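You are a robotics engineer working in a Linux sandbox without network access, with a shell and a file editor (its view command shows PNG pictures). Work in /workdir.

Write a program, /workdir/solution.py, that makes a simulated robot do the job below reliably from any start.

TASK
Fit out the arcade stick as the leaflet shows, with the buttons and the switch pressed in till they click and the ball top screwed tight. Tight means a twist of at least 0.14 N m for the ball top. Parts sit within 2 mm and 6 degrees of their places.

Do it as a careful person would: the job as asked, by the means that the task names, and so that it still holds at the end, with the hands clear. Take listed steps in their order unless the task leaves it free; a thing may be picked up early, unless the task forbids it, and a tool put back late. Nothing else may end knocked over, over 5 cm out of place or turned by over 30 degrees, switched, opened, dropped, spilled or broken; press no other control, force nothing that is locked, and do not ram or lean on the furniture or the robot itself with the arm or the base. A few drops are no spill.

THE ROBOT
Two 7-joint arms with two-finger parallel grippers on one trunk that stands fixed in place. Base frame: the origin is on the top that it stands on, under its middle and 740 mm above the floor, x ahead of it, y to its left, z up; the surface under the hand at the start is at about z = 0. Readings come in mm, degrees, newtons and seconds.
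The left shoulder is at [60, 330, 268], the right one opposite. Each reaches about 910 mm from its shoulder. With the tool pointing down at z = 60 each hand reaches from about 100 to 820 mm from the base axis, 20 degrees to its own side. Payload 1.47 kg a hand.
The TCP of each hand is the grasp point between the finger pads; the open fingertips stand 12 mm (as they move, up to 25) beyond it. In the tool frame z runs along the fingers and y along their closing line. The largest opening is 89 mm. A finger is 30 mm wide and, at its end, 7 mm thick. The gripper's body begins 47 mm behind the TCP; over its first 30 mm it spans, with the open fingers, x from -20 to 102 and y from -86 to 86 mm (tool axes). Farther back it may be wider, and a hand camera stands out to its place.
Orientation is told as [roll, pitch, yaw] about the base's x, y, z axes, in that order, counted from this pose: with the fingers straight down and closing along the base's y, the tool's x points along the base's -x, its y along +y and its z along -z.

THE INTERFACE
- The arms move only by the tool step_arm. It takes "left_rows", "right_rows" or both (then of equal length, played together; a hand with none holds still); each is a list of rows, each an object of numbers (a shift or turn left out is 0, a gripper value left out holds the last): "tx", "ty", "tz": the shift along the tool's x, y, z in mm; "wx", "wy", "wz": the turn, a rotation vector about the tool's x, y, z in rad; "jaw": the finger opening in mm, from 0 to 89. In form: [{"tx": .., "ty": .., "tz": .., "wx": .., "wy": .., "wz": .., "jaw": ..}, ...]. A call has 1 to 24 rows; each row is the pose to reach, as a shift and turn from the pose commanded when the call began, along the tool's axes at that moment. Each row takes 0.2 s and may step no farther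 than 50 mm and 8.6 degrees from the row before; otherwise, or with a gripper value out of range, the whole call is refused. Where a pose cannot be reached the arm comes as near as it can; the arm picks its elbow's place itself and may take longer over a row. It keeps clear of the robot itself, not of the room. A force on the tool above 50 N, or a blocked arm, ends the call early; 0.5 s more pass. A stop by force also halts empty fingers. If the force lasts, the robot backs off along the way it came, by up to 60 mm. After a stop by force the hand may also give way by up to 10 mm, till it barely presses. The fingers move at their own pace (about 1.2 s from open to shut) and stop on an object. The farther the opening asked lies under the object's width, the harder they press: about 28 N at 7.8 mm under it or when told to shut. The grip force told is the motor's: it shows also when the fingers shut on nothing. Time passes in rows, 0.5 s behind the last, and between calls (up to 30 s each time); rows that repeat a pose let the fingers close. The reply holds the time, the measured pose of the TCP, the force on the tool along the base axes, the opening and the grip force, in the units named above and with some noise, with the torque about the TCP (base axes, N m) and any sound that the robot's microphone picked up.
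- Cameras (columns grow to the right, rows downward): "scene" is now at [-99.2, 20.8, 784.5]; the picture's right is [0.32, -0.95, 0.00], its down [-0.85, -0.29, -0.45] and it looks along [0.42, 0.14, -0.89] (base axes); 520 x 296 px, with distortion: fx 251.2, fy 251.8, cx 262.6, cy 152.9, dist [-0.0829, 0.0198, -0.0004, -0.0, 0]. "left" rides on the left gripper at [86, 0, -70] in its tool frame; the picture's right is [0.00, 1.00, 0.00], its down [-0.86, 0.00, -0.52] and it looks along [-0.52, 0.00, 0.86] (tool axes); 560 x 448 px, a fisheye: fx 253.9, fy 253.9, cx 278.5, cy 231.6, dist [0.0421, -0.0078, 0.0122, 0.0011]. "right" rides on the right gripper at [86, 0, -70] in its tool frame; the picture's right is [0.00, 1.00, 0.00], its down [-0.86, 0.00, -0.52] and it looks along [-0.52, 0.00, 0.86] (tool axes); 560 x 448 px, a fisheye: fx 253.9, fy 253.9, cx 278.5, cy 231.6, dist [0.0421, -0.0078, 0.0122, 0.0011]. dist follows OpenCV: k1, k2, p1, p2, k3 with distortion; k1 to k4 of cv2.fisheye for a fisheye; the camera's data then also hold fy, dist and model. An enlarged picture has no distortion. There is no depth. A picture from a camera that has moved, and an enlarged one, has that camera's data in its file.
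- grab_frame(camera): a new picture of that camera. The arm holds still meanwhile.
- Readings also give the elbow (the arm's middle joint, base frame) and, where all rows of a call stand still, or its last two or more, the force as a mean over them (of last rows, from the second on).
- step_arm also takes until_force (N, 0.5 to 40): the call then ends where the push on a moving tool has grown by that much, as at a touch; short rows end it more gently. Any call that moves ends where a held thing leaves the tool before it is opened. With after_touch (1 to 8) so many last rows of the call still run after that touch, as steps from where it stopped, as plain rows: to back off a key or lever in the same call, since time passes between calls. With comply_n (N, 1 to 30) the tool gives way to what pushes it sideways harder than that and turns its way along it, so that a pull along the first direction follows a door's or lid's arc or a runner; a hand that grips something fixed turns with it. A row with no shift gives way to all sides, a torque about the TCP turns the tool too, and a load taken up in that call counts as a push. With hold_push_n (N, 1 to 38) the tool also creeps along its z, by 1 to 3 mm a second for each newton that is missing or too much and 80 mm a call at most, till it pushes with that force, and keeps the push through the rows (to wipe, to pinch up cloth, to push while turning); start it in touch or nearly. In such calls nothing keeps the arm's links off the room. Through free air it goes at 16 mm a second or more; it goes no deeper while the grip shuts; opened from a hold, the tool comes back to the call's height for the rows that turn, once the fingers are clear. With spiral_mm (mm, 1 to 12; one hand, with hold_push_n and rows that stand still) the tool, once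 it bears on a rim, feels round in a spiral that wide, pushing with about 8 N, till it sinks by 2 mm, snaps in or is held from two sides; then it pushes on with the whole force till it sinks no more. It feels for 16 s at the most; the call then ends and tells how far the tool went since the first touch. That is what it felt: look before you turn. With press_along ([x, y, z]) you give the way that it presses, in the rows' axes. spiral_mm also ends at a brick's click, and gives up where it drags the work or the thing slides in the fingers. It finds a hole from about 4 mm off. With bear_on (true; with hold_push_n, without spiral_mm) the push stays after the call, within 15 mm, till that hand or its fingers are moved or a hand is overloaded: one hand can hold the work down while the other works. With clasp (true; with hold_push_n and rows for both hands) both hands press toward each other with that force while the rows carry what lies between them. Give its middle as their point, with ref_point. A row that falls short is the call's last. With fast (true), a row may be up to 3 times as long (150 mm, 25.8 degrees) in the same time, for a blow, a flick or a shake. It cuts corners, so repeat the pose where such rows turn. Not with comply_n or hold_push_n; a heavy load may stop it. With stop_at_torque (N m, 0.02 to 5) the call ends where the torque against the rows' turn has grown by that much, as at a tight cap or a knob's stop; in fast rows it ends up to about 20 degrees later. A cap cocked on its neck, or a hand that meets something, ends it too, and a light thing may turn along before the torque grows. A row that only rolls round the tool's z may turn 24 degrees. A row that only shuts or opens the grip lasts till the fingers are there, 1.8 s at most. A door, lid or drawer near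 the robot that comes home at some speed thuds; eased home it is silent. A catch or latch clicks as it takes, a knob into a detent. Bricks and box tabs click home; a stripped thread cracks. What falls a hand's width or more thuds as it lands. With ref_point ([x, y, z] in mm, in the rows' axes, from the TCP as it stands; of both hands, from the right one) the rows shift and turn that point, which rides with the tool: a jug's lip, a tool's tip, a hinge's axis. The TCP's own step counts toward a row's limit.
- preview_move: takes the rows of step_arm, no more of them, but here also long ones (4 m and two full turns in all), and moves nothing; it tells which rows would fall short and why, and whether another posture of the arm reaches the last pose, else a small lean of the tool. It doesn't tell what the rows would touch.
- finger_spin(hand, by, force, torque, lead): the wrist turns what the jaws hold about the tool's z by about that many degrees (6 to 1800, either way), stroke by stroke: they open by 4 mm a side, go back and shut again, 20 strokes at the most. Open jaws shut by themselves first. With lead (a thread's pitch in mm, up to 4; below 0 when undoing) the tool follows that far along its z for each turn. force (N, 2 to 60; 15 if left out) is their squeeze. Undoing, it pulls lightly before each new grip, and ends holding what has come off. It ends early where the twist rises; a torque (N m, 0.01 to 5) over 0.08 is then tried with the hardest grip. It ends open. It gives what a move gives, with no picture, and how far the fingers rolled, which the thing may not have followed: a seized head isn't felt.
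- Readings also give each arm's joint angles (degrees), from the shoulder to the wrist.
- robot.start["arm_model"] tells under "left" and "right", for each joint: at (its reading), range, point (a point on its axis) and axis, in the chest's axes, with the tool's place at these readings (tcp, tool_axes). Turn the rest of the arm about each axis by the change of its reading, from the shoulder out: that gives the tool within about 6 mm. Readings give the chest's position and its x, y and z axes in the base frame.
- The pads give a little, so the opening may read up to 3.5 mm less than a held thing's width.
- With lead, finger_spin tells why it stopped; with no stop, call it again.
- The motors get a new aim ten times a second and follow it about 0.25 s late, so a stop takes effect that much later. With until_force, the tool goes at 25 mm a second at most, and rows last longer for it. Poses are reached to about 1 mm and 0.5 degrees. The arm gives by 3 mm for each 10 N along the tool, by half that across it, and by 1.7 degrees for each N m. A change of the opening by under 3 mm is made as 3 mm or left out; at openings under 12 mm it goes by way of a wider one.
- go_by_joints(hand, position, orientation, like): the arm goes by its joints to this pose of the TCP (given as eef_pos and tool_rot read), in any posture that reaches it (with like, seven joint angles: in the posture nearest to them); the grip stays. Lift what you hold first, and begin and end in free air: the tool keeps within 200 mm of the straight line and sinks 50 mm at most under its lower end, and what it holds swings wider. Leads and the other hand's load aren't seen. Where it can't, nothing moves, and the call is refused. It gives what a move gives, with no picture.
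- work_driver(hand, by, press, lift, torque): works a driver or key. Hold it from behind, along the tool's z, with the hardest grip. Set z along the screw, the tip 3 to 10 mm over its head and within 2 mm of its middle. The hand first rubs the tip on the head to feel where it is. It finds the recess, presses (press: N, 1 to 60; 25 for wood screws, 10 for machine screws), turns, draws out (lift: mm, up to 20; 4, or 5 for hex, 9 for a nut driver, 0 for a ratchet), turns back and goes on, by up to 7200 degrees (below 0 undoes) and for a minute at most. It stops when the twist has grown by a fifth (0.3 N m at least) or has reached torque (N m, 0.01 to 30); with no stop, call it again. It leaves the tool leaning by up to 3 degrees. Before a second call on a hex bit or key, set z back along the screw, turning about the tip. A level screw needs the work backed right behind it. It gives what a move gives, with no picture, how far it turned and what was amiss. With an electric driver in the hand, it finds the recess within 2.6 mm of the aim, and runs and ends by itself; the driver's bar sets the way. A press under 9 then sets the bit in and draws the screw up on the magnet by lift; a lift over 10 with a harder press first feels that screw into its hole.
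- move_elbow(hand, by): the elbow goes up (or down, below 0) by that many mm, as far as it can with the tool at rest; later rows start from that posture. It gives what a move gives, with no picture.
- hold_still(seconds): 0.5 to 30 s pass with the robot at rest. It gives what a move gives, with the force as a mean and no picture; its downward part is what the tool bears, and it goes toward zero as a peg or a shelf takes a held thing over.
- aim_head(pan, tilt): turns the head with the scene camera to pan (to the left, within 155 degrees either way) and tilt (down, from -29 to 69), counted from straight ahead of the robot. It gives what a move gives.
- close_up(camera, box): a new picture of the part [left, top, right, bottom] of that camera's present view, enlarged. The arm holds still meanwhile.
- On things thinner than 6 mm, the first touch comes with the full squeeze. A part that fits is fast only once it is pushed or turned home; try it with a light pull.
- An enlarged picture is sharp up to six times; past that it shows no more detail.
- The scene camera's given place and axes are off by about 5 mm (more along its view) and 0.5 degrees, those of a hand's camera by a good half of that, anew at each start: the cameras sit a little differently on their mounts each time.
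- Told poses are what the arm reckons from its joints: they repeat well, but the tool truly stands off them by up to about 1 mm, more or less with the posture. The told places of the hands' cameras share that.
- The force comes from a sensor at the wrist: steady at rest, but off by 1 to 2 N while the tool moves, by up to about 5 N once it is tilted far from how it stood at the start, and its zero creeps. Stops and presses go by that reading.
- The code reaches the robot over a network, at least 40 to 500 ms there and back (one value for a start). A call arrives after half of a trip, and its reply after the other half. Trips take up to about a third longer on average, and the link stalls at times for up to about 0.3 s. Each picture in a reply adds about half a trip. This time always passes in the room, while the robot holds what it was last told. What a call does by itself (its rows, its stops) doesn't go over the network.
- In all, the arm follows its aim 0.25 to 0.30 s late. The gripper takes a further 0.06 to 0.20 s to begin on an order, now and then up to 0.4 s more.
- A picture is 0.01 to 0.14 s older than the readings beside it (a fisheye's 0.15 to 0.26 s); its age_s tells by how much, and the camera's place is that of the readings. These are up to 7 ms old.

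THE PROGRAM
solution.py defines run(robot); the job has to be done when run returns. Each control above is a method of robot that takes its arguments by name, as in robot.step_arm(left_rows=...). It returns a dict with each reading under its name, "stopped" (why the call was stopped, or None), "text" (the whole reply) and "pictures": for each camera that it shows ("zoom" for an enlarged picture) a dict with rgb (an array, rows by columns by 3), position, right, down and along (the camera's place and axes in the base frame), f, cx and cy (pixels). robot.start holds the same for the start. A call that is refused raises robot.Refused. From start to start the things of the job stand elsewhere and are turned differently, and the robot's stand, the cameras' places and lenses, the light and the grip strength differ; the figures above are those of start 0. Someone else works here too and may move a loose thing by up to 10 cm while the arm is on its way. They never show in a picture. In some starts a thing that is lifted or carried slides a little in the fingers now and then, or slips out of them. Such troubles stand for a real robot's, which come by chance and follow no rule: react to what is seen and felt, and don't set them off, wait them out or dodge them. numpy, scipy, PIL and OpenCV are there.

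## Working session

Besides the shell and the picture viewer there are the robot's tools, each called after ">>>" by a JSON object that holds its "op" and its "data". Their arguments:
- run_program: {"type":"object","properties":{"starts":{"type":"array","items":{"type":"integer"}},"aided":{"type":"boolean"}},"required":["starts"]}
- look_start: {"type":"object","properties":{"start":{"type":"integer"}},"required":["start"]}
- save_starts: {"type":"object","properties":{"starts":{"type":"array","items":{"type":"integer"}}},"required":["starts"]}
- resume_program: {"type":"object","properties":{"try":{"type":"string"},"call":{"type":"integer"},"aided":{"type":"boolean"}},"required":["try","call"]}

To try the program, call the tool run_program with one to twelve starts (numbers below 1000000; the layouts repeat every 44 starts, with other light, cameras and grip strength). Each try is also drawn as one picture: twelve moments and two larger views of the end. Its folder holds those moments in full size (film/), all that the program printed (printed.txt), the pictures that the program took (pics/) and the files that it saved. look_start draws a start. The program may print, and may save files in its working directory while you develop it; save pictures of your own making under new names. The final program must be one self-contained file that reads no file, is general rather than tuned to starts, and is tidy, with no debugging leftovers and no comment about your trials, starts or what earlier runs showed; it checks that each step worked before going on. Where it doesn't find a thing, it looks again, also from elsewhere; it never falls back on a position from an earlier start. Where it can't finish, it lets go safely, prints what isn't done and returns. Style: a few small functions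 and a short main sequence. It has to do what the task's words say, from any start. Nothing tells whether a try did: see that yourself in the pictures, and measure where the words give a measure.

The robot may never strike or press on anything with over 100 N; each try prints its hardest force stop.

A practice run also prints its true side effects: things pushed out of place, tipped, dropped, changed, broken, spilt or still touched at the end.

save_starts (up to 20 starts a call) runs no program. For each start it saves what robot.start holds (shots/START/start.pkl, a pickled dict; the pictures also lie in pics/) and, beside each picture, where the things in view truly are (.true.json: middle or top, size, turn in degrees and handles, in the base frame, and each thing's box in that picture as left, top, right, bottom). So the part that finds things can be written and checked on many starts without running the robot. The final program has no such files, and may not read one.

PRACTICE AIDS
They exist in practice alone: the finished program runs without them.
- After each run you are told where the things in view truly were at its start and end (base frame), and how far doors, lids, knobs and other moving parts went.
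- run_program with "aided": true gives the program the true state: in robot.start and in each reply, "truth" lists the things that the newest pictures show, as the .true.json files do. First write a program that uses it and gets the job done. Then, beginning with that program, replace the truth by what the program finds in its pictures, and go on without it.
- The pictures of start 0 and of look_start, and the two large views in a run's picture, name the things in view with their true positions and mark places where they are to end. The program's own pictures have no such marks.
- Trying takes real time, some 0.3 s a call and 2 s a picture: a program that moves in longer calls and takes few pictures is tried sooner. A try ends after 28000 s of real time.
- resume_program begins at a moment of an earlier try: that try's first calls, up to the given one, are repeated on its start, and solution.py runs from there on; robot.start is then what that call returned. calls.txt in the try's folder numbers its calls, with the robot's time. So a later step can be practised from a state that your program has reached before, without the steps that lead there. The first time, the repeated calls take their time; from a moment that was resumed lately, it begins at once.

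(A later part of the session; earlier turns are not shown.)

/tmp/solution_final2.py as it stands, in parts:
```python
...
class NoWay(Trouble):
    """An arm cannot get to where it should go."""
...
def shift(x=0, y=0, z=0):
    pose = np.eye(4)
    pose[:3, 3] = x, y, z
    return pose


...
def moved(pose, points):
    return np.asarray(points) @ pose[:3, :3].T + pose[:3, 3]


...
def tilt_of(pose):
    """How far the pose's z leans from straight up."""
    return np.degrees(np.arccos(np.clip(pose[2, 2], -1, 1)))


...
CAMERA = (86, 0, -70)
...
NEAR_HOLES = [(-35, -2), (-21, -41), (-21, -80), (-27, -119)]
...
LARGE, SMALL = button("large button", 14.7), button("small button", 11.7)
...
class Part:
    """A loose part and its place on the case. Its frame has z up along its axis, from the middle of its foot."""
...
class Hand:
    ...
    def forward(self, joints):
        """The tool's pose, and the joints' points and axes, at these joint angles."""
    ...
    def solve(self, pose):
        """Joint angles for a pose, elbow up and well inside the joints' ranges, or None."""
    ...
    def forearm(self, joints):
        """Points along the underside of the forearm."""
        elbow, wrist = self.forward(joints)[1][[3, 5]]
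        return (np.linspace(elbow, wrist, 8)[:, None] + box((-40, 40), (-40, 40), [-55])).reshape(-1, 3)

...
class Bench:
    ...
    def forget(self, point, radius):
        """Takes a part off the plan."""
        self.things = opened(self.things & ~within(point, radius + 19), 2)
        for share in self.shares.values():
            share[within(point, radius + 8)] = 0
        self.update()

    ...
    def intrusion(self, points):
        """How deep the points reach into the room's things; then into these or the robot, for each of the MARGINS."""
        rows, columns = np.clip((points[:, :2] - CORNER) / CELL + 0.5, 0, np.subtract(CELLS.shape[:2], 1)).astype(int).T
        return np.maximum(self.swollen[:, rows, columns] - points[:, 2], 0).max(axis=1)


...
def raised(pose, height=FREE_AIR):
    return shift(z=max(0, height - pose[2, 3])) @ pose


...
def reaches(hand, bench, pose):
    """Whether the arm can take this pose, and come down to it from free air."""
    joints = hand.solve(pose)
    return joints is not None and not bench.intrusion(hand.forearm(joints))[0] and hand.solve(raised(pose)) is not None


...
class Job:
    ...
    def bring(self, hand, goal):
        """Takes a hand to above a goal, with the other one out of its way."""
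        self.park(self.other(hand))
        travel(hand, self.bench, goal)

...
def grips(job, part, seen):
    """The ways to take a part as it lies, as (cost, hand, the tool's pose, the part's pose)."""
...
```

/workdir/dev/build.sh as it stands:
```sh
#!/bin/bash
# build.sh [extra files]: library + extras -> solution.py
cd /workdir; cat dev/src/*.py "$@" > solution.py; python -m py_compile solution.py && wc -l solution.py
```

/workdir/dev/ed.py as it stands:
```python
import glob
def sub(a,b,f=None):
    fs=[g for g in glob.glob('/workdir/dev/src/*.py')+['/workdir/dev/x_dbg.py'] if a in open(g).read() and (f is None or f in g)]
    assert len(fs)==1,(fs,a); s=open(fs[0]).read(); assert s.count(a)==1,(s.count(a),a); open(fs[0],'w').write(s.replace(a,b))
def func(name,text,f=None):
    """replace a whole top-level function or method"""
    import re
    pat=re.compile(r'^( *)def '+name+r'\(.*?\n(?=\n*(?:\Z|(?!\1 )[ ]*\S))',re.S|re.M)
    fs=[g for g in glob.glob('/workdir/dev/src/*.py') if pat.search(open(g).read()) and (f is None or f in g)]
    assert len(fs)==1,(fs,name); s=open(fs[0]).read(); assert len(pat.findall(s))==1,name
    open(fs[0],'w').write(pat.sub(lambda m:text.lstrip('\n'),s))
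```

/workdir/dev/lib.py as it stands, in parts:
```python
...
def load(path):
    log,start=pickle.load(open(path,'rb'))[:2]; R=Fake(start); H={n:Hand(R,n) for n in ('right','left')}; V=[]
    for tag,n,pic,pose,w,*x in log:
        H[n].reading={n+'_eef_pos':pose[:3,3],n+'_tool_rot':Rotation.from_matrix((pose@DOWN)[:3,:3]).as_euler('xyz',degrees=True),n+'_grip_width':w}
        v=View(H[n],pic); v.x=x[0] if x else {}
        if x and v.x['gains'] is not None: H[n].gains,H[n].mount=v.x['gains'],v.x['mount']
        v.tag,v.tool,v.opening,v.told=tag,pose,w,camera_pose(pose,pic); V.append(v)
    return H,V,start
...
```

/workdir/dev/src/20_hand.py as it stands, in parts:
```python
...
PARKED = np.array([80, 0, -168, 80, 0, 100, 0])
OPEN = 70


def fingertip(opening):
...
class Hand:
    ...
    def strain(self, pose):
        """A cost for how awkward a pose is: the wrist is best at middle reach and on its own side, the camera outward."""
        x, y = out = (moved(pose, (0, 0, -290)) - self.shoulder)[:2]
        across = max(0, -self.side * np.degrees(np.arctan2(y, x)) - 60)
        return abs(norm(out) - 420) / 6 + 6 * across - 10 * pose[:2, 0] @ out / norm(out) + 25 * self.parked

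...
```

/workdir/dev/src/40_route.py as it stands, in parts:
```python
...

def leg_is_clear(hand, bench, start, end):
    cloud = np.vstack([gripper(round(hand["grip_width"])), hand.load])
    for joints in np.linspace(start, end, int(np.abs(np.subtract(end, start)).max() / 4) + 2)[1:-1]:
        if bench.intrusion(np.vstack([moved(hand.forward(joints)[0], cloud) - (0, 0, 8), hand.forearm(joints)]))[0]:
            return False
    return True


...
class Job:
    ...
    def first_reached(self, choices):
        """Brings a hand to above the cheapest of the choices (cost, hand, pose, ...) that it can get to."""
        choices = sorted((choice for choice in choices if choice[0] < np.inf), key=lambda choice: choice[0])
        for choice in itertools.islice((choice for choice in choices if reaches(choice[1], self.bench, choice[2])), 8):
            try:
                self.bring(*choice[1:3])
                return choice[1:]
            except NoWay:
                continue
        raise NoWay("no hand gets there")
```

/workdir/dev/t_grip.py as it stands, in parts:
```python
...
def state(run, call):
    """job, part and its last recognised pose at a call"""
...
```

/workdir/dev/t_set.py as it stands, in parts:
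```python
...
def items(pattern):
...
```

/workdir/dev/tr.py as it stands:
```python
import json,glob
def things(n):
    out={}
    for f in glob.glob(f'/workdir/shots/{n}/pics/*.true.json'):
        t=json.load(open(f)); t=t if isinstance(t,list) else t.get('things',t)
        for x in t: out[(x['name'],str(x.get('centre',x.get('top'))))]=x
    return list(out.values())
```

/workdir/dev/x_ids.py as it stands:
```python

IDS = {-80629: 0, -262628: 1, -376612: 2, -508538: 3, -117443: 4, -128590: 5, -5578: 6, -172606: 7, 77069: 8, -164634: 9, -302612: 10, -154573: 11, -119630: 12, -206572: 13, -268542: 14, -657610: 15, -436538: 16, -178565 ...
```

```bash
cd /workdir; ls runs/045_start61/pics/*.png | sed 's/.*\///' | sort -n | tr '\n' ' ' | cut -c700-3000; ls runs | grep -E "start17$"; for r in runs/03*_start17; do echo $r; grep -E "^==|  !" $r/log.txt | cut -c1-110 | head -40; done 2>/dev/null | head -70
```

```text
_zoom.png 342_zoom.png 349_right.png 351_zoom.png 366_zoom.png 379_zoom.png 387_left.png 389_zoom.png 403_zoom.png 417_zoom.png 424_right.png 427_zoom.png 443_zoom.png 449_zoom.png 462_zoom.png 468_zoom.png 475_right.png 477_zoom.png 495_zoom.png 500_zoom.png 508_right.png 510_zoom.png 525_zoom.png 680_zoom.png 826_zoom.png 1015_zoom.png 1250_right.png 1253_right.png 1256_right.png 1259_right.png 1262_right.png 1265_right.png 1273_left.png 1276_left.png 1279_left.png 1282_left.png 1285_left.png 1288_left.png 1408_zoom.png 1413_zoom.png 1423_left.png 1425_zoom.png 1444_zoom.png 1454_zoom.png 1461_left.png 1463_zoom.png 1593_zoom.png 1596_zoom.png 1602_right.png 1605_right.png 1608_right.png 1612_right.png 1615_right.png 1618_right.png 1626_left.png 1629_left.png 1632_left.png 1635_left.png 1638_left.png 1641_left.png 1759_zoom.png 1762_zoom.png 1768_right.png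 1771_right.png 1774_right.png 1777_right.png 1780_right.png 1783_right.png 1791_left.png 1794_left.png 1797_left.png 1801_left.png 1804_left.png 1807_left.png 1925_zoom.png 1928_zoom.png 
015_start17
017_start17
032_start17
033_start17
runs/032_start17
== the blue large button call 71 t=126
  ! short 105 left [ 188.1 -315.2   86.9] [ 189.  -315.3  126.2]
  ! 105 pick_up the hand does not get there
  ! short 168 left [ 192.3 -303.6   42.9] [ 192.2 -304.2   53.4]
  ! 168 pick_up the fingers do not get round it
== drop part the blue large button call 242  [ 90. -74.   0.]
== the blue large button call 245 t=440
== drop leaflet the blue large button call 322  [404. 142.   0.]
== the blue large button call 325 t=592
  ! short 433 right [246.6  17.8 155. ] [245.2  16.9 147.1]
== the yellow large button call 434 t=800
== drop panel the yellow large button call 452  [222.  90.   0.]
== the yellow large button call 455 t=842
  ! 468 set_down no hand gets there
  ! 468 set_down no hand gets there
  ! 484 set_down no hand gets there
  ! 484 set_down no hand gets there
  ! 547 move it slipped out of the fingers
  ! 611 set_down no hand gets there
  ! 611 set_down no hand gets there
  ! 627 set_down no hand gets there
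  ! 627 set_down no hand gets there
  ! 643 set_down no hand gets there
  ! 643 set_down no hand gets there
  ! 659 set_down no hand gets there
  ! 659 set_down no hand gets there
  ! 675 set_down no hand gets there
  ! 675 set_down no hand gets there
  ! 691 set_down no hand gets there
  ! 691 set_down no hand gets there
== drop mast the yellow large button call 772  [ 88. -30.   0.]
== the yellow large button call 775 t=1552
  ! short 845 left [260.2 -60.2 155. ] [260.1 -59.7 146.9]
== the purple switch call 846 t=1708
== drop wall the purple switch call 906  [130. -16.   0.]
== the purple switch call 909 t=1849
  ! GAVE UP 1014 it is nowhere to be seen
== the orange small button call 1014 t=2035
== drop wall the orange small button call 1115  [348.  10.   0.]
== the orange small button call 1118 t=2238
runs/033_start17
== the blue large button call 71 t=128
== drop panel the blue large button call 94  [262. -88.   0.]
== the blue large button call 97 t=183
== drop wall the blue large button call 112  [ 248. -150.    0.]
== the blue large button call 115 t=214
  ! short 199 left [ 188.  -315.4   86.9] [ 187.9 -315.2  128.2]
  ! 199 pick_up the hand does not get there
  ! short 280 left [ 192.4 -303.9   43.1] [ 192.6 -304.1   53.4]
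  ! 280 pick_up the fingers do not get round it
  ! short 366 left [246.7  17.4 155. ] [246.3  19.  146.3]
== the yellow large button call 367 t=658
== drop wall the yellow large button call 387  [ 258. -144.    0.]
== the yellow large button call 390 t=704
== drop panel the yellow large button call 476  [300.  38.   0.]
== the yellow large button call 479 t=871
  ! short 508 right [260.4 -59.3 155. ] [259.7 -60.6 148.5]
== the purple switch call 509 t=926
  ! 537 confirm it is not as it first seemed
== drop wall the purple switch call 626  [128. 168.   0.]
== the purple switch call 629 t=1167
  ! 732 set_down there is no room to set it down
  ! 743 set_down there is no room to set it down
== drop wall the purple switch call 783  [ 350. -136.    0.]
== the purple switch call 786 t=1530
  ! short 913 right [306.  131.4 155. ] [305.7 130.3 145.5]
== the orange small button call 914 t=1775
== drop panel the orange small button call 1043  [224. 104.   0.]
== the orange small button call 1046 t=2032
```

View /workdir/runs/045_start61/film.png

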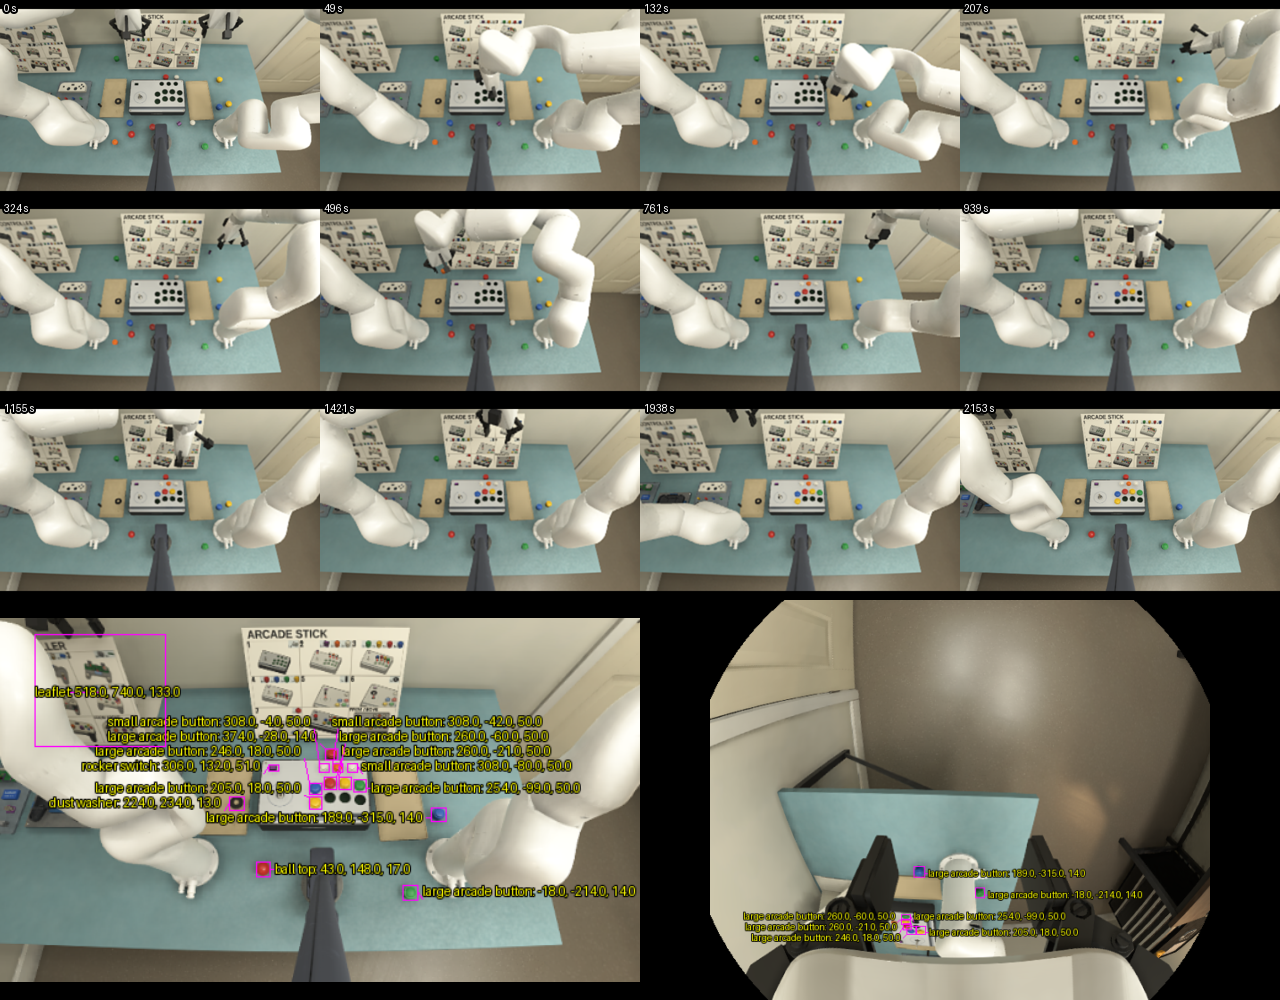

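```bash
cd /workdir; cat dev/t_grip.py; cat dev/lib.py; python - <<'E'
import pickle,numpy as np
L,s,P=pickle.load(open('/workdir/runs/033_start17/views.pkl','rb'))
for k,v in s['arm_model']['right'].items(): print(k,np.round(v,1).tolist() if not isinstance(v,str) else v)
E
sed -n '520,560p' runs/045_start61/calls.txt | tr '\n' ';'
```

```text
exec(open('/workdir/dev/lib.py').read())
import re, collections
def state(run, call):
    """job, part and its last recognised pose at a call"""
    path = f'/workdir/runs/{run}/views.pkl'
    log, start, poses = pickle.load(open(path, 'rb')); H, V, _ = load(path)
    ends = [int(m) for m in re.findall(r'^survey (\d+)', open(f'/workdir/runs/{run}/log.txt').read(), re.M) if int(m) <= call]
    wide = [v for v in V if v.tag[1] <= ends[-1]]
    S = wide[-12:] if len(ends) > 1 else V[:6]+V[10:16]
    k = max(i for i, v in enumerate(V) if v.tag[1] <= call); v = V[k]
    job = Job(Fake(start)); job.hands = [H['right'], H['left']]; job.case.pose = v.x['case']
    job.case.openings = {p: job.case.openings[p] for p in v.x['open']}
    job.bench = Bench(S, job.case, job.hands)
    for h in job.hands:
        T = h.forward(PARKED)[0]
        h.reading = {h.name+'_eef_pos': T[:3,3], h.name+'_tool_rot': Rotation.from_matrix((T@DOWN)[:3,:3]).as_euler('xyz', degrees=True), h.name+'_grip_width': 70, h.name+'_joint angles': PARKED}
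    part = next(p for p in (Part(*e) for e in LEAFLET) if str(p) == v.x['part'])
    pose = [e[3] for e in poses if e[0] <= k and e[1] == part.shape.name and e[3] is not None][-1]
    job.looks.append((pose[:3,3], v.pose[:3,3]-pose[:3,3]))
    return job, part, pose, v
def why(job, part, pose):
    c = collections.Counter(); ok = []
    for cost, hand, tool, _ in sorted(grips(job, part, pose), key=lambda e: e[0]):
        j = cost < np.inf and hand.solve(tool)
        r = 'crowd' if cost == np.inf else 'solve' if j is None else 'forearm' if job.bench.intrusion(hand.forearm(j))[0] else 'raised' if hand.solve(raised(tool)) is None else 'ok'
        c[r] += 1
        if r == 'ok' and len(ok) < 3: ok.append((round(cost), hand.name, round(180-tilt_of(tool)), round(180-tilt_of(inv(pose)@tool))))
    return dict(c), ok
def plan(job, centre, r=130):
    i, j = ((centre[:2]-CORNER)/CELL).astype(int); n = r//CELL
    h = np.pad(job.bench.heights, n)[i:i+2*n, j:j+2*n][::-1, ::-1]
    im = cv2.applyColorMap(np.uint8(np.clip(np.sqrt(h)*20, 0, 255)), cv2.COLORMAP_TURBO)[..., ::-1].copy(); cv2.circle(im, (n, n), 7, (255, 255, 255))
    return cv2.resize(im, None, fx=2, fy=2, interpolation=cv2.INTER_NEAREST)
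if __name__ == '__main__':
    ims = []
    for a in sys.argv[1:]:
        run, call = a.split(':'); job, part, pose, v = state(run, int(call)); pose = part.squared(pose); m = moved(pose, part.middle)
        job.bench.forget(m, part.shape.patch)
        print(a, part, m, 'axis', pose[:3,2], *why(job, part, pose)); ims += [plan(job, m), v.picture['rgb']]
    tile(ims, 6, size=260)
import warnings; warnings.simplefilter("ignore")
import glob,pickle,sys,json,time
sys.path.insert(0,'/workdir/dev')
from tr import things
exec(''.join(open(f).read() for f in sorted(glob.glob('/workdir/dev/src/*.py'))),globals())
np.set_printoptions(precision=2,suppress=True,linewidth=170)
class Fake:
    Refused=KeyError
    def __init__(s,start): s.start=start
def load(path):
    log,start=pickle.load(open(path,'rb'))[:2]; R=Fake(start); H={n:Hand(R,n) for n in ('right','left')}; V=[]
    for tag,n,pic,pose,w,*x in log:
        H[n].reading={n+'_eef_pos':pose[:3,3],n+'_tool_rot':Rotation.from_matrix((pose@DOWN)[:3,:3]).as_euler('xyz',degrees=True),n+'_grip_width':w}
        v=View(H[n],pic); v.x=x[0] if x else {}
        if x and v.x['gains'] is not None: H[n].gains,H[n].mount=v.x['gains'],v.x['mount']
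        v.tag,v.tool,v.opening,v.told=tag,pose,w,camera_pose(pose,pic); V.append(v)
    return H,V,start
def start_views(n):
    start=pickle.load(open(f'/workdir/shots/{n}/start.pkl','rb')); R=Fake(start); H={k:Hand(R,k) for k in ('right','left')}
    return H,[View(H[k],start['pictures'][k]) for k in H]
def tile(ims,cols,path='/tmp/m.png',size=None):
    if size: ims=[cv2.resize(i,None,fx=size/max(i.shape[:2]),fy=size/max(i.shape[:2]),interpolation=cv2.INTER_AREA) for i in ims]
    h=max(i.shape[0] for i in ims); w=max(i.shape[1] for i in ims); M=np.zeros((-(-len(ims)//cols)*h,cols*w,3),np.uint8)
    for k,i in enumerate(ims): M[k//cols*h:k//cols*h+i.shape[0],k%cols*w:k%cols*w+i.shape[1]]=i if i.ndim==3 else i[...,None]
    cv2.imwrite(path,M[...,::-1])
at [81.8, -26.7, -49.5, 122.5, -20.6, 76.5, -139.4]
range [[-175.0, 175.0], [-116.0, 118.0], [-175.0, 175.0], [-3.0, 181.0], [-175.0, 175.0], [-95.0, 178.0], [-175.0, 175.0]]
point [[60.0, -330.0, 0.0], [60.0, -330.0, 0.0], [41.3, -460.3, 261.8], [85.2, -435.8, 277.1], [368.7, -228.8, 267.8], [368.7, -228.8, 267.8], [426.4, -179.4, 170.8]]
axis [[0.0, 0.0, 1.0], [-1.0, 0.1, 0.0], [-0.1, -0.4, 0.9], [-0.5, 0.8, 0.3], [0.7, 0.6, -0.2], [-0.7, 0.8, -0.0], [-0.0, -0.0, -1.0]]
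520 942.2 s go_by_joints;521 945.4 s go_by_joints;522 946.9 s go_by_joints;523 949.9 s go_by_joints;524 952.1 s go_by_joints;525 953.4 s hold_still;526 953.6 s close_up;527 956.9 s go_by_joints;528 958.2 s go_by_joints;529 960.1 s go_by_joints;530 961.4 s go_by_joints;531 964.0 s go_by_joints;532 966.3 s go_by_joints;533 968.8 s go_by_joints;534 971.4 s go_by_joints;535 972.6 s go_by_joints;536 974.3 s go_by_joints;537 975.5 s go_by_joints;538 977.5 s go_by_joints;539 980.0 s go_by_joints;540 982.6 s go_by_joints;541 983.8 s go_by_joints;542 985.5 s go_by_joints;543 986.7 s go_by_joints;544 988.9 s go_by_joints;545 991.4 s go_by_joints;546 993.9 s go_by_joints;547 995.1 s go_by_joints;548 996.8 s go_by_joints;549 998.0 s go_by_joints;550 1000.8 s go_by_joints;551 1002.7 s go_by_joints;552 1005.3 s go_by_joints;553 1006.6 s go_by_joints;554 1008.3 s go_by_joints;555 1009.6 s go_by_joints;556 1012.4 s go_by_joints;557 1014.1 s go_by_joints;558 1016.7 s go_by_joints;559 1018.0 s go_by_joints;560 1019.7 s go_by_joints;Traceback (most recent call last):
  File "<stdin>", line 3, in <module>
    return _wrapfunc(a, 'round', decimals=decimals, out=out)
    return _wrapit(obj, method, *args, **kwds)
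    result = getattr(arr, method)(*args, **kwds)
numpy._core._exceptions._UFuncOutputCastingError: Cannot cast ufunc 'multiply' output from dtype('float64') to dtype('bool') with casting rule 'same_kind'
```

```bash
cd /workdir; cat > dev/t_61.py <<'E'
exec(open('/workdir/dev/t_grip.py').read().split("if __name__")[0])
job,_,_,v=state('033_start17',90)
def options(job,part,pose,show=14):
    m=moved(pose,part.middle); job.bench.forget(m,part.shape.patch)
    c=collections.Counter(); out=[]
    for cost,hand,tool,_ in sorted(grips(job,part,pose),key=lambda e:e[0]):
        j=cost<np.inf and hand.solve(tool)
        r='crowd' if cost==np.inf else 'solve' if j is None else 'forearm' if job.bench.intrusion(hand.forearm(j))[0] else 'raised' if hand.solve(raised(tool)) is None else 'ok'
        c[hand.name,r]+=1
        if r=='ok': out.append((cost,hand,tool,j))
    print(m,dict(c)); seen=[]
    for k,(cost,hand,tool,j) in enumerate(out):
        if any(h is hand and abs(j-q)[:4].max()<8 for h,q in seen): continue
        seen.append((hand,j)); P=hand.forward(j)[1]
        if len(seen)<=show: print(k,round(cost),hand.name,'lean %.0f'%(180-tilt_of(tool)),j.round(),'elbow',P[3].round(),'wrist',P[5].round(),'cam',moved(tool,CAMERA).round())
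    return out
if __name__=='__main__':
    options(job,Part(LARGE,'green',NEAR_HOLES[1]),shift(-18,-214,0),30)
    options(job,Part(LARGE,'blue',NEAR_HOLES[2]),shift(189,-315,0))
E
python dev/t_61.py
```

```text
[ -18.  -214.    13.5] {('left', 'ok'): 666, ('left', 'solve'): 96, ('right', 'solve'): 707, ('right', 'ok'): 60, ('left', 'raised'): 7, ('right', 'raised'): 2, ('right', 'crowd'): 695, ('left', 'crowd'): 695}
0 277 left lean 0 [ 98.  30.   0. 109.  -0.  41.  -7.] elbow [ 33. 141. 496.] wrist [  -7. -139.  288.] cam [ -40. -297.  112.]
104 594 left lean 45 [  86.   27.    0.  122.   82.   40. -135.] elbow [ 71. 149. 504.] wrist [ 86. -91. 248.] cam [ -15. -212.  146.]
106 604 right lean 35 [ 87. -19.   0. 175.  28.  55.  20.] elbow [  58. -375.  562.] wrist [  67. -165.  281.] cam [  69. -127.   46.]
107 608 left lean 35 [  95.   24.    0.  125.   83.   22. -117.] elbow [ 45. 164. 514.] wrist [ 23. -78. 260.] cam [ -31. -227.  144.]
122 633 right lean 45 [ 82.  -9.   0. 169.  29.  62.  14.] elbow [  61. -324.  566.] wrist [  86. -135.  271.] cam [  65. -131.   33.]
146 651 left lean 45 [  83.   33.    0.  114.   66.   50. -135.] elbow [ 86. 130. 487.] wrist [ 119. -121.  243.] cam [ -10. -212.  141.]
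154 656 right lean 30 [ 97. -21.   0. 174.  22.  53.  19.] elbow [  67. -385.  560.] wrist [  40. -164.  288.] cam [  42. -110.   56.]
235 692 right lean 35 [ 93. -11.   0. 169.  23.  54.  14.] elbow [  60. -332.  566.] wrist [  50. -134.  276.] cam [ 48. -99.  40.]
300 743 left lean 15 [102.  39.   0.  93.  -9.  62. -28.] elbow [ 15. 111. 464.] wrist [ -47. -192.  297.] cam [ -93. -289.   86.]
341 775 left lean 15 [103.  34.   0. 101. -17.  53. 129.] elbow [ 14. 128. 482.] wrist [ -51. -161.  293.] cam [  45. -197.  132.]
372 789 left lean 30 [105.  52.   0.  70. -15.  84. -25.] elbow [ -8.  75. 406.] wrist [ -93. -244.  287.] cam [-103. -299.   56.]
375 791 left lean 30 [104.  26.   0. 121. -58.  30. 110.] elbow [ 17. 161. 509.] wrist [-46. -85. 266.] cam [   2. -234.  142.]
404 804 left lean 30 [107.  48.   0.  79. -20.  77. 146.] elbow [-14.  90. 427.] wrist [-108. -217.  284.] cam [   7. -200.  142.]
407 806 left lean 35 [106.  58.   0.  61. -16.  92. 155.] elbow [-16.  64. 377.] wrist [-110. -260.  279.] cam [  -5. -201.  144.]
439 825 left lean 35 [111.  34.   0. 106. -45.  54. 128.] elbow [-15. 135. 480.] wrist [-114. -126.  267.] cam [  -0. -219.  144.]
441 825 left lean 35 [111.  40.   0.  95. -37.  64. 133.] elbow [-22. 117. 459.] wrist [-129. -159.  270.] cam [   0. -214.  144.]
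545 876 left lean 45 [112.  66.   0.  52. -26.  99. 146.] elbow [-46.  62. 341.] wrist [-171. -253.  249.] cam [ -27. -219.  140.]
580 908 right lean 30 [129. -12.   0. 167.  -4.  56.  -3.] elbow [  67. -339.  565.] wrist [ -69. -169.  290.] cam [-103. -129.   56.]
597 1077 right lean 30 [141. -19.   0. 171. -14.  56. -13.] elbow [  94. -357.  562.] wrist [ -83. -214.  295.] cam [-127. -185.   62.]
608 1142 left lean 60 [119.  54.   0.  80. -49.  87. 141.] elbow [-70.  96. 398.] wrist [-215. -166.  216.] cam [ -49. -214.  151.]
609 1147 left lean 60 [120.  45.   0.  97. -60.  75. 142.] elbow [-61. 118. 439.] wrist [-196. -118.  216.] cam [ -48. -206.  151.]
611 1347 right lean 35 [149. -16.   0. 170. -20.  58. -15.] elbow [  85. -345.  564.] wrist [-102. -234.  289.] cam [-132. -214.   53.]
635 2014 left lean 35 [103.  64.   0.  50. -10. 100. -16.] elbow [ -5.  51. 349.] wrist [ -83. -285.  282.] cam [ -79. -320.   46.]
688 3030 right lean 30 [110. -17.   0. 170.  12.  57.  11.] elbow [  73. -366.  563.] wrist [  -4. -152.  295.] cam [ -18. -101.   62.]
714 3172 left lean 60 [119.  38.   0. 111. -74.  64. 145.] elbow [-48. 136. 466.] wrist [-168.  -77.  213.] cam [ -46. -198.  146.]
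[ 189.  -315.    13.5] {('right', 'solve'): 736, ('left', 'ok'): 494, ('left', 'solve'): 330, ('right', 'ok'): 141, ('left', 'forearm'): 8, ('left', 'raised'): 45, ('right', 'crowd'): 587, ('left', 'crowd'): 587}
0 202 left lean 0 [ 79.  49.   0.  76.  -0.  55. -11.] elbow [110.  79. 420.] wrist [ 174. -240.  288.] cam [ 189. -401.  112.]
52 484 right lean 30 [-17. -20.   0. 173.  17.  55.  15.] elbow [  12. -316.  561.] wrist [ 225. -379.  289.] cam [ 274. -400.   56.]
54 490 right lean 35 [ 40. -17.   0. 173. -23.  56. -16.] elbow [  32. -353.  563.] wrist [ 193. -219.  282.] cam [ 221. -196.   46.]
55 504 right lean 30 [ 10. -14.   0. 168.  -3.  56.  -2.] elbow [  39. -334.  565.] wrist [ 254. -294.  290.] cam [ 305. -284.   56.]
59 507 right lean 30 [ 24. -17.   0. 171. -13.  55. -11.] elbow [  26. -345.  563.] wrist [ 228. -256.  290.] cam [ 274. -230.   56.]
65 510 left lean 60 [  67.   42.    0.  105.  103.   45. -142.] elbow [151. 115. 452.] wrist [ 250. -117.  207.] cam [ 207. -284.  141.]
71 515 right lean 35 [-26. -17.   0. 173.  23.  56.  16.] elbow [  29. -315.  564.] wrist [ 218. -407.  282.] cam [ 250. -421.   46.]
78 525 left lean 45 [  77.   38.    0.  106.  103.   20. -124.] elbow [110. 115. 468.] wrist [ 170. -145.  240.] cam [ 190. -312.  146.]
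82 527 right lean 45 [-22.  -3.   0. 162.  18.  64.   9.] elbow [  94. -344.  563.] wrist [ 273. -416.  270.] cam [ 274. -400.   31.]
83 527 right lean 30 [ -3. -19.   0. 171.   7.  58.   7.] elbow [  14. -328.  562.] wrist [ 244. -339.  296.] cam [ 296. -344.   63.]
107 540 left lean 45 [  68.   43.    0.   96.   68.   44. -120.] elbow [150. 108. 445.] wrist [ 257. -154.  237.] cam [ 192. -312.  146.]
122 547 left lean 35 [68. 48.  0. 84. 46. 53. 68.] elbow [153.  96. 427.] wrist [ 267. -189.  256.] cam [ 295. -254.   46.]
134 554 right lean 45 [ 44.  -7.   0. 167. -24.  63. -12.] elbow [  70. -320.  565.] wrist [ 208. -186.  271.] cam [ 219. -202.   33.]
139 555 left lean 35 [67. 55.  0. 70. 38. 66. 62.] elbow [165.  82. 393.] wrist [ 292. -218.  260.] cam [ 308. -283.   46.]
```

```bash
cd /workdir; rm -rf /tmp/src_045; cp -r dev/src /tmp/src_045; python - <<'E'
import sys; sys.path.insert(0,'/workdir/dev')
from ed import *
sub('''        choices = sorted((choice for choice in choices if choice[0] < np.inf), key=lambda choice: choice[0])
        for choice in itertools.islice((choice for choice in choices if reaches(choice[1], self.bench, choice[2])), 8):
            try:
                self.bring(*choice[1:3])
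                return choice[1:]
            except NoWay:
                continue
        raise NoWay("no hand gets there")
''','''        choices, misses = sorted((choice for choice in choices if choice[0] < np.inf), key=lambda choice: choice[0]), 0
        while choices and misses < 14:
            _, hand, pose, *more = choices.pop(0)
            try:
                if reaches(hand, self.bench, pose):
                    self.bring(hand, pose)
                    return hand, pose, *more
            except NoWay:
                misses += 1
                choices = [(cost + (arm is hand) * likeness(pose, other), arm, other, *rest) for cost, arm, other, *rest in choices]
                choices.sort(key=lambda choice: choice[0])
        raise NoWay("no hand gets there")
''')
sub('''def leg_is_clear(''','''def likeness(missed, pose):
    """A cost for a pose that has the wrist, or the camera too, where it was in one that the arm did not get to."""
    wrist, camera = (norm(moved(raised(missed), point) - moved(raised(pose), point)) < 60 for point in (WRIST, CAMERA))
    return wrist * (120 + 300 * camera)


def leg_is_clear(''')
sub('''(moved(pose, (0, 0, -290)) - self.shoulder)''','''(moved(pose, WRIST) - self.shoulder)''')
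sub('''OPEN = 70
''','''OPEN = 70
WRIST = (0, 0, -290)
''')
E
cat > dev/x_cfg.py <<'E'

class _All(dict):
    def __contains__(s, k): return True
    def __missing__(s, k): return [7, 9, 10, 12, 13, 14]
CFG = _All()
BUDGET = 1500
DROP, SEED = (0, 1), 1
E
dev/build.sh dev/x_ids.py dev/x_cfg.py dev/x_dbg.py
```

```text
1572 solution.py
```

>>> {"op": "run_program", "data": {"starts": [61], "aided": true}}

```text
start 61: the program ran to its end; ended at 914 s after 426 calls; force stops 0; side effects: none; picture: runs/046_start61/film.png
truly, at the start (base frame, mm): shaft sleeve middle [197.0, 329.0, 23.0], turned 77.0 degrees; dust washer middle [224.0, 234.0, 13.0], turned 90.0 degrees; large arcade button middle [189.0, -315.0, 14.0], turned -3.0 degrees; large arcade button middle [80.0, 43.0, 14.0], turned -138.0 degrees; large arcade button middle [205.0, -370.0, 14.0], turned 109.0 degrees; large arcade button middle [511.0, 277.0, 14.0], turned -35.0 degrees; large arcade button middle [359.0, -342.0, 14.0], turned -155.0 degrees; large arcade button middle [-18.0, -214.0, 14.0], turned 22.0 degrees; large arcade button middle [102.0, 160.0, 14.0], turned -15.0 degrees; large arcade button middle [374.0, -28.0, 14.0], turned 51.0 degrees; small arcade button middle [102.0, -162.0, 14.0], turned 73.0 degrees; small arcade button middle [3.0, 227.0, 14.0], turned -89.0 degrees; small arcade button middle [372.0, -91.0, 14.0], turned -65.0 degrees; rocker switch middle [100.0, -93.0, 8.0], turned 128.0 degrees; ball top middle [43.0, 148.0, 17.0], turned 4.0 degrees; leaflet middle [535.0, -10.0, 133.0], turned -90.0 degrees
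truly, at the end (base frame, mm): shaft sleeve middle [228.0, 108.0, 68.0], turned -177.0 degrees; dust washer middle [228.0, 109.0, 56.0], turned 105.0 degrees; large arcade button middle [189.0, -315.0, 14.0], turned -3.0 degrees; large arcade button middle [80.0, 43.0, 14.0], turned -138.0 degrees; large arcade button middle [205.0, -370.0, 14.0], turned 109.0 degrees; large arcade button middle [219.0, -21.0, 50.0], turned -169.0 degrees; large arcade button middle [359.0, -342.0, 14.0], turned -155.0 degrees; large arcade button middle [254.0, -99.0, 50.0], turned 72.0 degrees; large arcade button middle [219.0, -60.0, 50.0], turned 136.0 degrees; large arcade button middle [374.0, -28.0, 14.0], turned 51.0 degrees; small arcade button middle [102.0, -162.0, 14.0], turned 73.0 degrees; small arcade button middle [3.0, 227.0, 14.0], turned -89.0 degrees; small arcade button middle [372.0, -91.0, 14.0], turned -65.0 degrees; rocker switch middle [100.0, -93.0, 8.0], turned 128.0 degrees; ball top middle [228.0, 108.0, 101.0], turned -11.0 degrees
the black sleeve: the hand does not get there
The stick is fitted out.
```

```bash
cd /workdir; grep -vE "^    |merit" runs/046_start61/log.txt | sed -E 's/it found no way \[[^]]*\] ->//' | awk '{k=$0; if ($1=="~") {$3=""; k=$0}; if (k!=p) print; p=k}' | cut -c1-140 | head -120
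```

```text
survey 71 [240.5  19.3   0. ] t0.0
== the green large button call 71 t=115
  inspect 75 [ -22. -218.    2.] left [ -17.5 -215.5    1.2] t0.4
~ swing  left [ 98. 19. 0. 104. -0. 56. -7.] [ -17.6 -215.4 155. ]
~ swing  left [98. 15. 0. 97. -0. 67. -7.] [ -17.6 -215.5 230. ]
~ swing  left [ 98. 19. 0. 104. -0. 56. -7.] [ -17.6 -215.4 155. ]
~ swing  left [98. 15. 0. 97. -0. 67. -7.] [ -17.6 -215.5 230. ]
~ swing  left [98. 16. 0. 75. -0. 89. -7.] [ -17.6 -215.4 360. ]
~ swing  left [ 98. 19. 0. 104. -0. 56. -7.] [ -17.6 -215.4 155. ]
~ swing  left [98. 16. 0. 75. -0. 89. -7.] [ -17.6 -215.4 360. ]
~ swing  left [ 98. 19. 0. 104. -0. 56. -7.] [ -17.6 -215.4 155. ]
~ swing  left [ 98. 19. 0. 104. -0. 56. -52.] [ -17.6 -215.4 155. ]
~ swing  left [ 98. 15. 0. 97. -0. 67. -52.] [ -17.6 -215.5 230. ]
~ swing  left [ 98. 19. 0. 104. -0. 56. -52.] [ -17.6 -215.4 155. ]
~ swing  left [ 98. 15. 0. 97. -0. 67. -52.] [ -17.6 -215.5 230. ]
~ swing  left [ 98. 16. 0. 75. -0. 89. -52.] [ -17.6 -215.4 360. ]
~ swing  left [ 98. 19. 0. 104. -0. 56. -52.] [ -17.6 -215.4 155. ]
~ swing  left [ 98. 16. 0. 75. -0. 89. -52.] [ -17.6 -215.4 360. ]
~ swing  left [ 98. 19. 0. 104. -0. 56. -52.] [ -17.6 -215.4 155. ]
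~ swing  left [ 98. 19. 0. 104. -0. 56. -97.] [ -17.6 -215.4 155. ]
~ swing  left [ 98. 15. 0. 97. -0. 67. -97.] [ -17.6 -215.5 230. ]
~ swing  left [ 98. 19. 0. 104. -0. 56. -97.] [ -17.6 -215.4 155. ]
~ swing  left [ 98. 15. 0. 97. -0. 67. -97.] [ -17.6 -215.5 230. ]
~ swing  left [ 98. 16. 0. 75. -0. 89. -97.] [ -17.6 -215.4 360. ]
~ swing  left [ 98. 19. 0. 104. -0. 56. -97.] [ -17.6 -215.4 155. ]
~ swing  left [ 98. 16. 0. 75. -0. 89. -97.] [ -17.6 -215.4 360. ]
~ swing  left [ 98. 19. 0. 104. -0. 56. -97.] [ -17.6 -215.4 155. ]
  confirm 123 [ -17.1 -216.1    1.2] t4.8 moved [ 0.5 -0.6  0. ] err [ 0.3 -1.1  0.6] tilt 0
  picked 127 left hold [13.6  7.8 35.1] t135.0 lean 45 w 32.3
  inspect 139 [440. 344.   0.] left [439.9 342.3  -2.3] t2.1
  confirm 144 [440.7 343.2   0.2] t0.4 moved [0.9 1.4 2.5] err [ 0.6  0.1 -0.3] tilt 0
  picked 148 left hold [ 0.2 -0.1 41.5] t179.9 lean 0 w 32.8
  case [240.2  19.4] 0.14 moved 0.3
  load 155 foot moved [-0.   0.2  0.2] turn [-0.  0.  0.] err [ 0.4 -0.3 -0. ] tilt 0
  touch 1.8
  ! short 166 left [ 254.1 -100.4  155. ] [254.3 -99.7 145.2]
== the green large button call 167 t=272
  inspect 174 [512. 278.   2.] left [512.1 277.3   1.5] t0.6
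  confirm 179 [512.1 277.4   1.4] t0.9 moved [ 0.1  0.2 -0.1] err [1.1 0.2 0.9] tilt 0
  picked 183 left hold [-0.   9.3 43.3] t180.0 lean 0 w 32.3
  case [240.5  19.1] 0.07 moved 0.4
  load 190 foot moved [0.1 0.2 0.2] turn [-0.  0.  0.] err [ 0.8 -1.6  1.5] tilt 0
  touch 1.7
  ! short 199 left [219.6 -22.1 155. ] [219.1 -21.6 146.9]
== the blue large button call 200 t=326
  inspect 204 [ 98. 160.   2.] left [102.  159.6   0.2] t0.2
  confirm 217 [102.3 159.7   0.6] t2.1 moved [0.3 0.2 0.4] err [-0.   0.1  0.1] tilt 0
  picked 221 right hold [-0.3 -0.  41.3] t180.0 lean 0 w 32.3
  case [240.1  19.5] 0.11 moved 0.6
  load 226 foot moved [-0.   0.3  0.5] turn [0. 0. 0.] err [-0.2 -0.3 -0.5] tilt 0
  touch 1.7
  ! short 237 right [219.2 -59.8 155. ] [218.3 -60.8 148.4]
== the black sleeve call 238 t=396
  inspect 246 [198. 330.   2.] left [194.8 329.2   3. ] t1.6
  ! short 254 right [194.3 329.2  93.7] [194.2 328.9 126.2]
  ! 254 pick_up the hand does not get there
  inspect 263 [194.3 329.2   2. ] left [195.8 326.5   2.3] t1.5
  confirm 273 [196.9 328.6   5.6] t0.6 moved [0.9 1.8 3.3] err [ 0.  -0.2 -1.9] tilt 0
  picked 277 right hold [-0.8  0.1 45.4] t179.6 lean 0 w 12.5
  case [240.2  19.4] 0.14 moved 0.1
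  load 282 foot moved [ 0.   0.3 -2.4] turn [ 0.  0. -0.] err [ 0.  -0.4  0.8] tilt 0
  case [240.5  19.2] 0.12 moved 0.4
  seat 292 -0.5 shares ['0.88', '0.88', '0.58']
== the black washer call 292 t=500
  inspect 302 [224. 234.   2.] left [224.1 233.9  11. ] t0.4
  confirm 313 [224.4 233.4  12.1] t0.6 moved [ 0.4 -0.5  1.1] err [ 0.4 -0.6  0.1] tilt 0
  picked 318 right hold [-0.2 -0.5 21.5] t179.9 lean 0 w 37.7
  case [240.8  19.4] 0.20 moved 0.4
  load 323 foot moved [ 0.   0.4 -0.1] turn [ 0. -0. -0.] err [-0.  -1.  -0.3] tilt 0
  touch 0.7
  case [240.4  19.3] 0.09 moved 0.4
  seat 338 -1.4 shares ['0.71', '0.72', '0.76']
== the red ball call 338 t=583
  inspect 341 [78. 42.  2.] None
  inspect 344 [374. -30.   2.] None
  inspect 353 [ 38. 148.   2.] left [ 40.4 146.9  -2.3] t0.0
  bore None tilt 0 [-2.6 -1.1 -2.7] tilt 0
~ swing  right [ 92. 6. 0. 122. -0. 52. -13.] [ 40.4 146.9 155. ]
  confirm 380 [ 43.1 147.3   0.2] t0.0 moved [2.7 0.4 2.4] err [ 0.1 -0.7 -0.2] tilt 0
  bore None tilt 0 [ 1.1  0.3 -0.2] tilt 0
  picked 384 right hold [ 0.4 -0.3 35.4] t179.9 lean 0 w 34.9
  bore 0.9 off tilt 86 [ 0.  -0.8 -0.2] tilt 85
  shown 390 [ 0.4 -0.3 35.4] t179.9
  case [240.3  19.4] 0.05 moved 0.2
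  load 398 foot moved [ 0.   0.3 -0.4] turn [ 0. -0.  0.] err [ 0.3 -0.6  0.5] tilt 0
  case [240.   19.2] 0.06 moved 0.3
  seat 411 5.4 shares ['0.99', '0.99', '0.99']
  case [240.6  19.3] 0.10 moved 0.6
  seat 421 -0.0 shares ['0.99', '0.99', '0.22']
calls 426 cpu 40 wall 1184
```

```bash
cd /workdir; python - <<'E'
import sys; sys.path.insert(0,'/workdir/dev')
from ed import *
sub('''        choices, misses = sorted((choice for choice in choices if choice[0] < np.inf), key=lambda choice: choice[0]), 0
''','''        choices = sorted((choice for choice in choices if choice[0] < np.inf), key=lambda choice: choice[0])
        misses = 0
''')
sub('''                choices = [(cost + (arm is hand) * likeness(pose, other), arm, other, *rest) for cost, arm, other, *rest in choices]
''','''                choices = [(cost + (arm is hand) * likeness(pose, other), arm, other, *rest)
                           for cost, arm, other, *rest in choices]
''')
E
dev/build.sh; cp solution.py /tmp/solution_final3.py; diff /tmp/solution_final2.py solution.py; grep -nE "open\(|truth|start [0-9]|debug|pickle" solution.py
```

```text
1463 solution.py
516a517
> WRIST = (0, 0, -290)
620c621
<         x, y = out = (moved(pose, (0, 0, -290)) - self.shoulder)[:2]
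---
>         x, y = out = (moved(pose, WRIST) - self.shoulder)[:2]
838a840,845
> def likeness(missed, pose):
>     """A cost for a pose that has the wrist, or the camera too, where it was in one that the arm did not get to."""
>     wrist, camera = (norm(moved(raised(missed), point) - moved(raised(pose), point)) < 60 for point in (WRIST, CAMERA))
>     return wrist * (120 + 300 * camera)
> 
> 
898c905,907
<         for choice in itertools.islice((choice for choice in choices if reaches(choice[1], self.bench, choice[2])), 8):
---
>         misses = 0
>         while choices and misses < 14:
>             _, hand, pose, *more = choices.pop(0)
900,901c909,911
<                 self.bring(*choice[1:3])
<                 return choice[1:]
---
>                 if reaches(hand, self.bench, pose):
>                     self.bring(hand, pose)
>                     return hand, pose, *more
903c913,916
<                 continue
---
>                 misses += 1
>                 choices = [(cost + (arm is hand) * likeness(pose, other), arm, other, *rest)
>                            for cost, arm, other, *rest in choices]
>                 choices.sort(key=lambda choice: choice[0])
```

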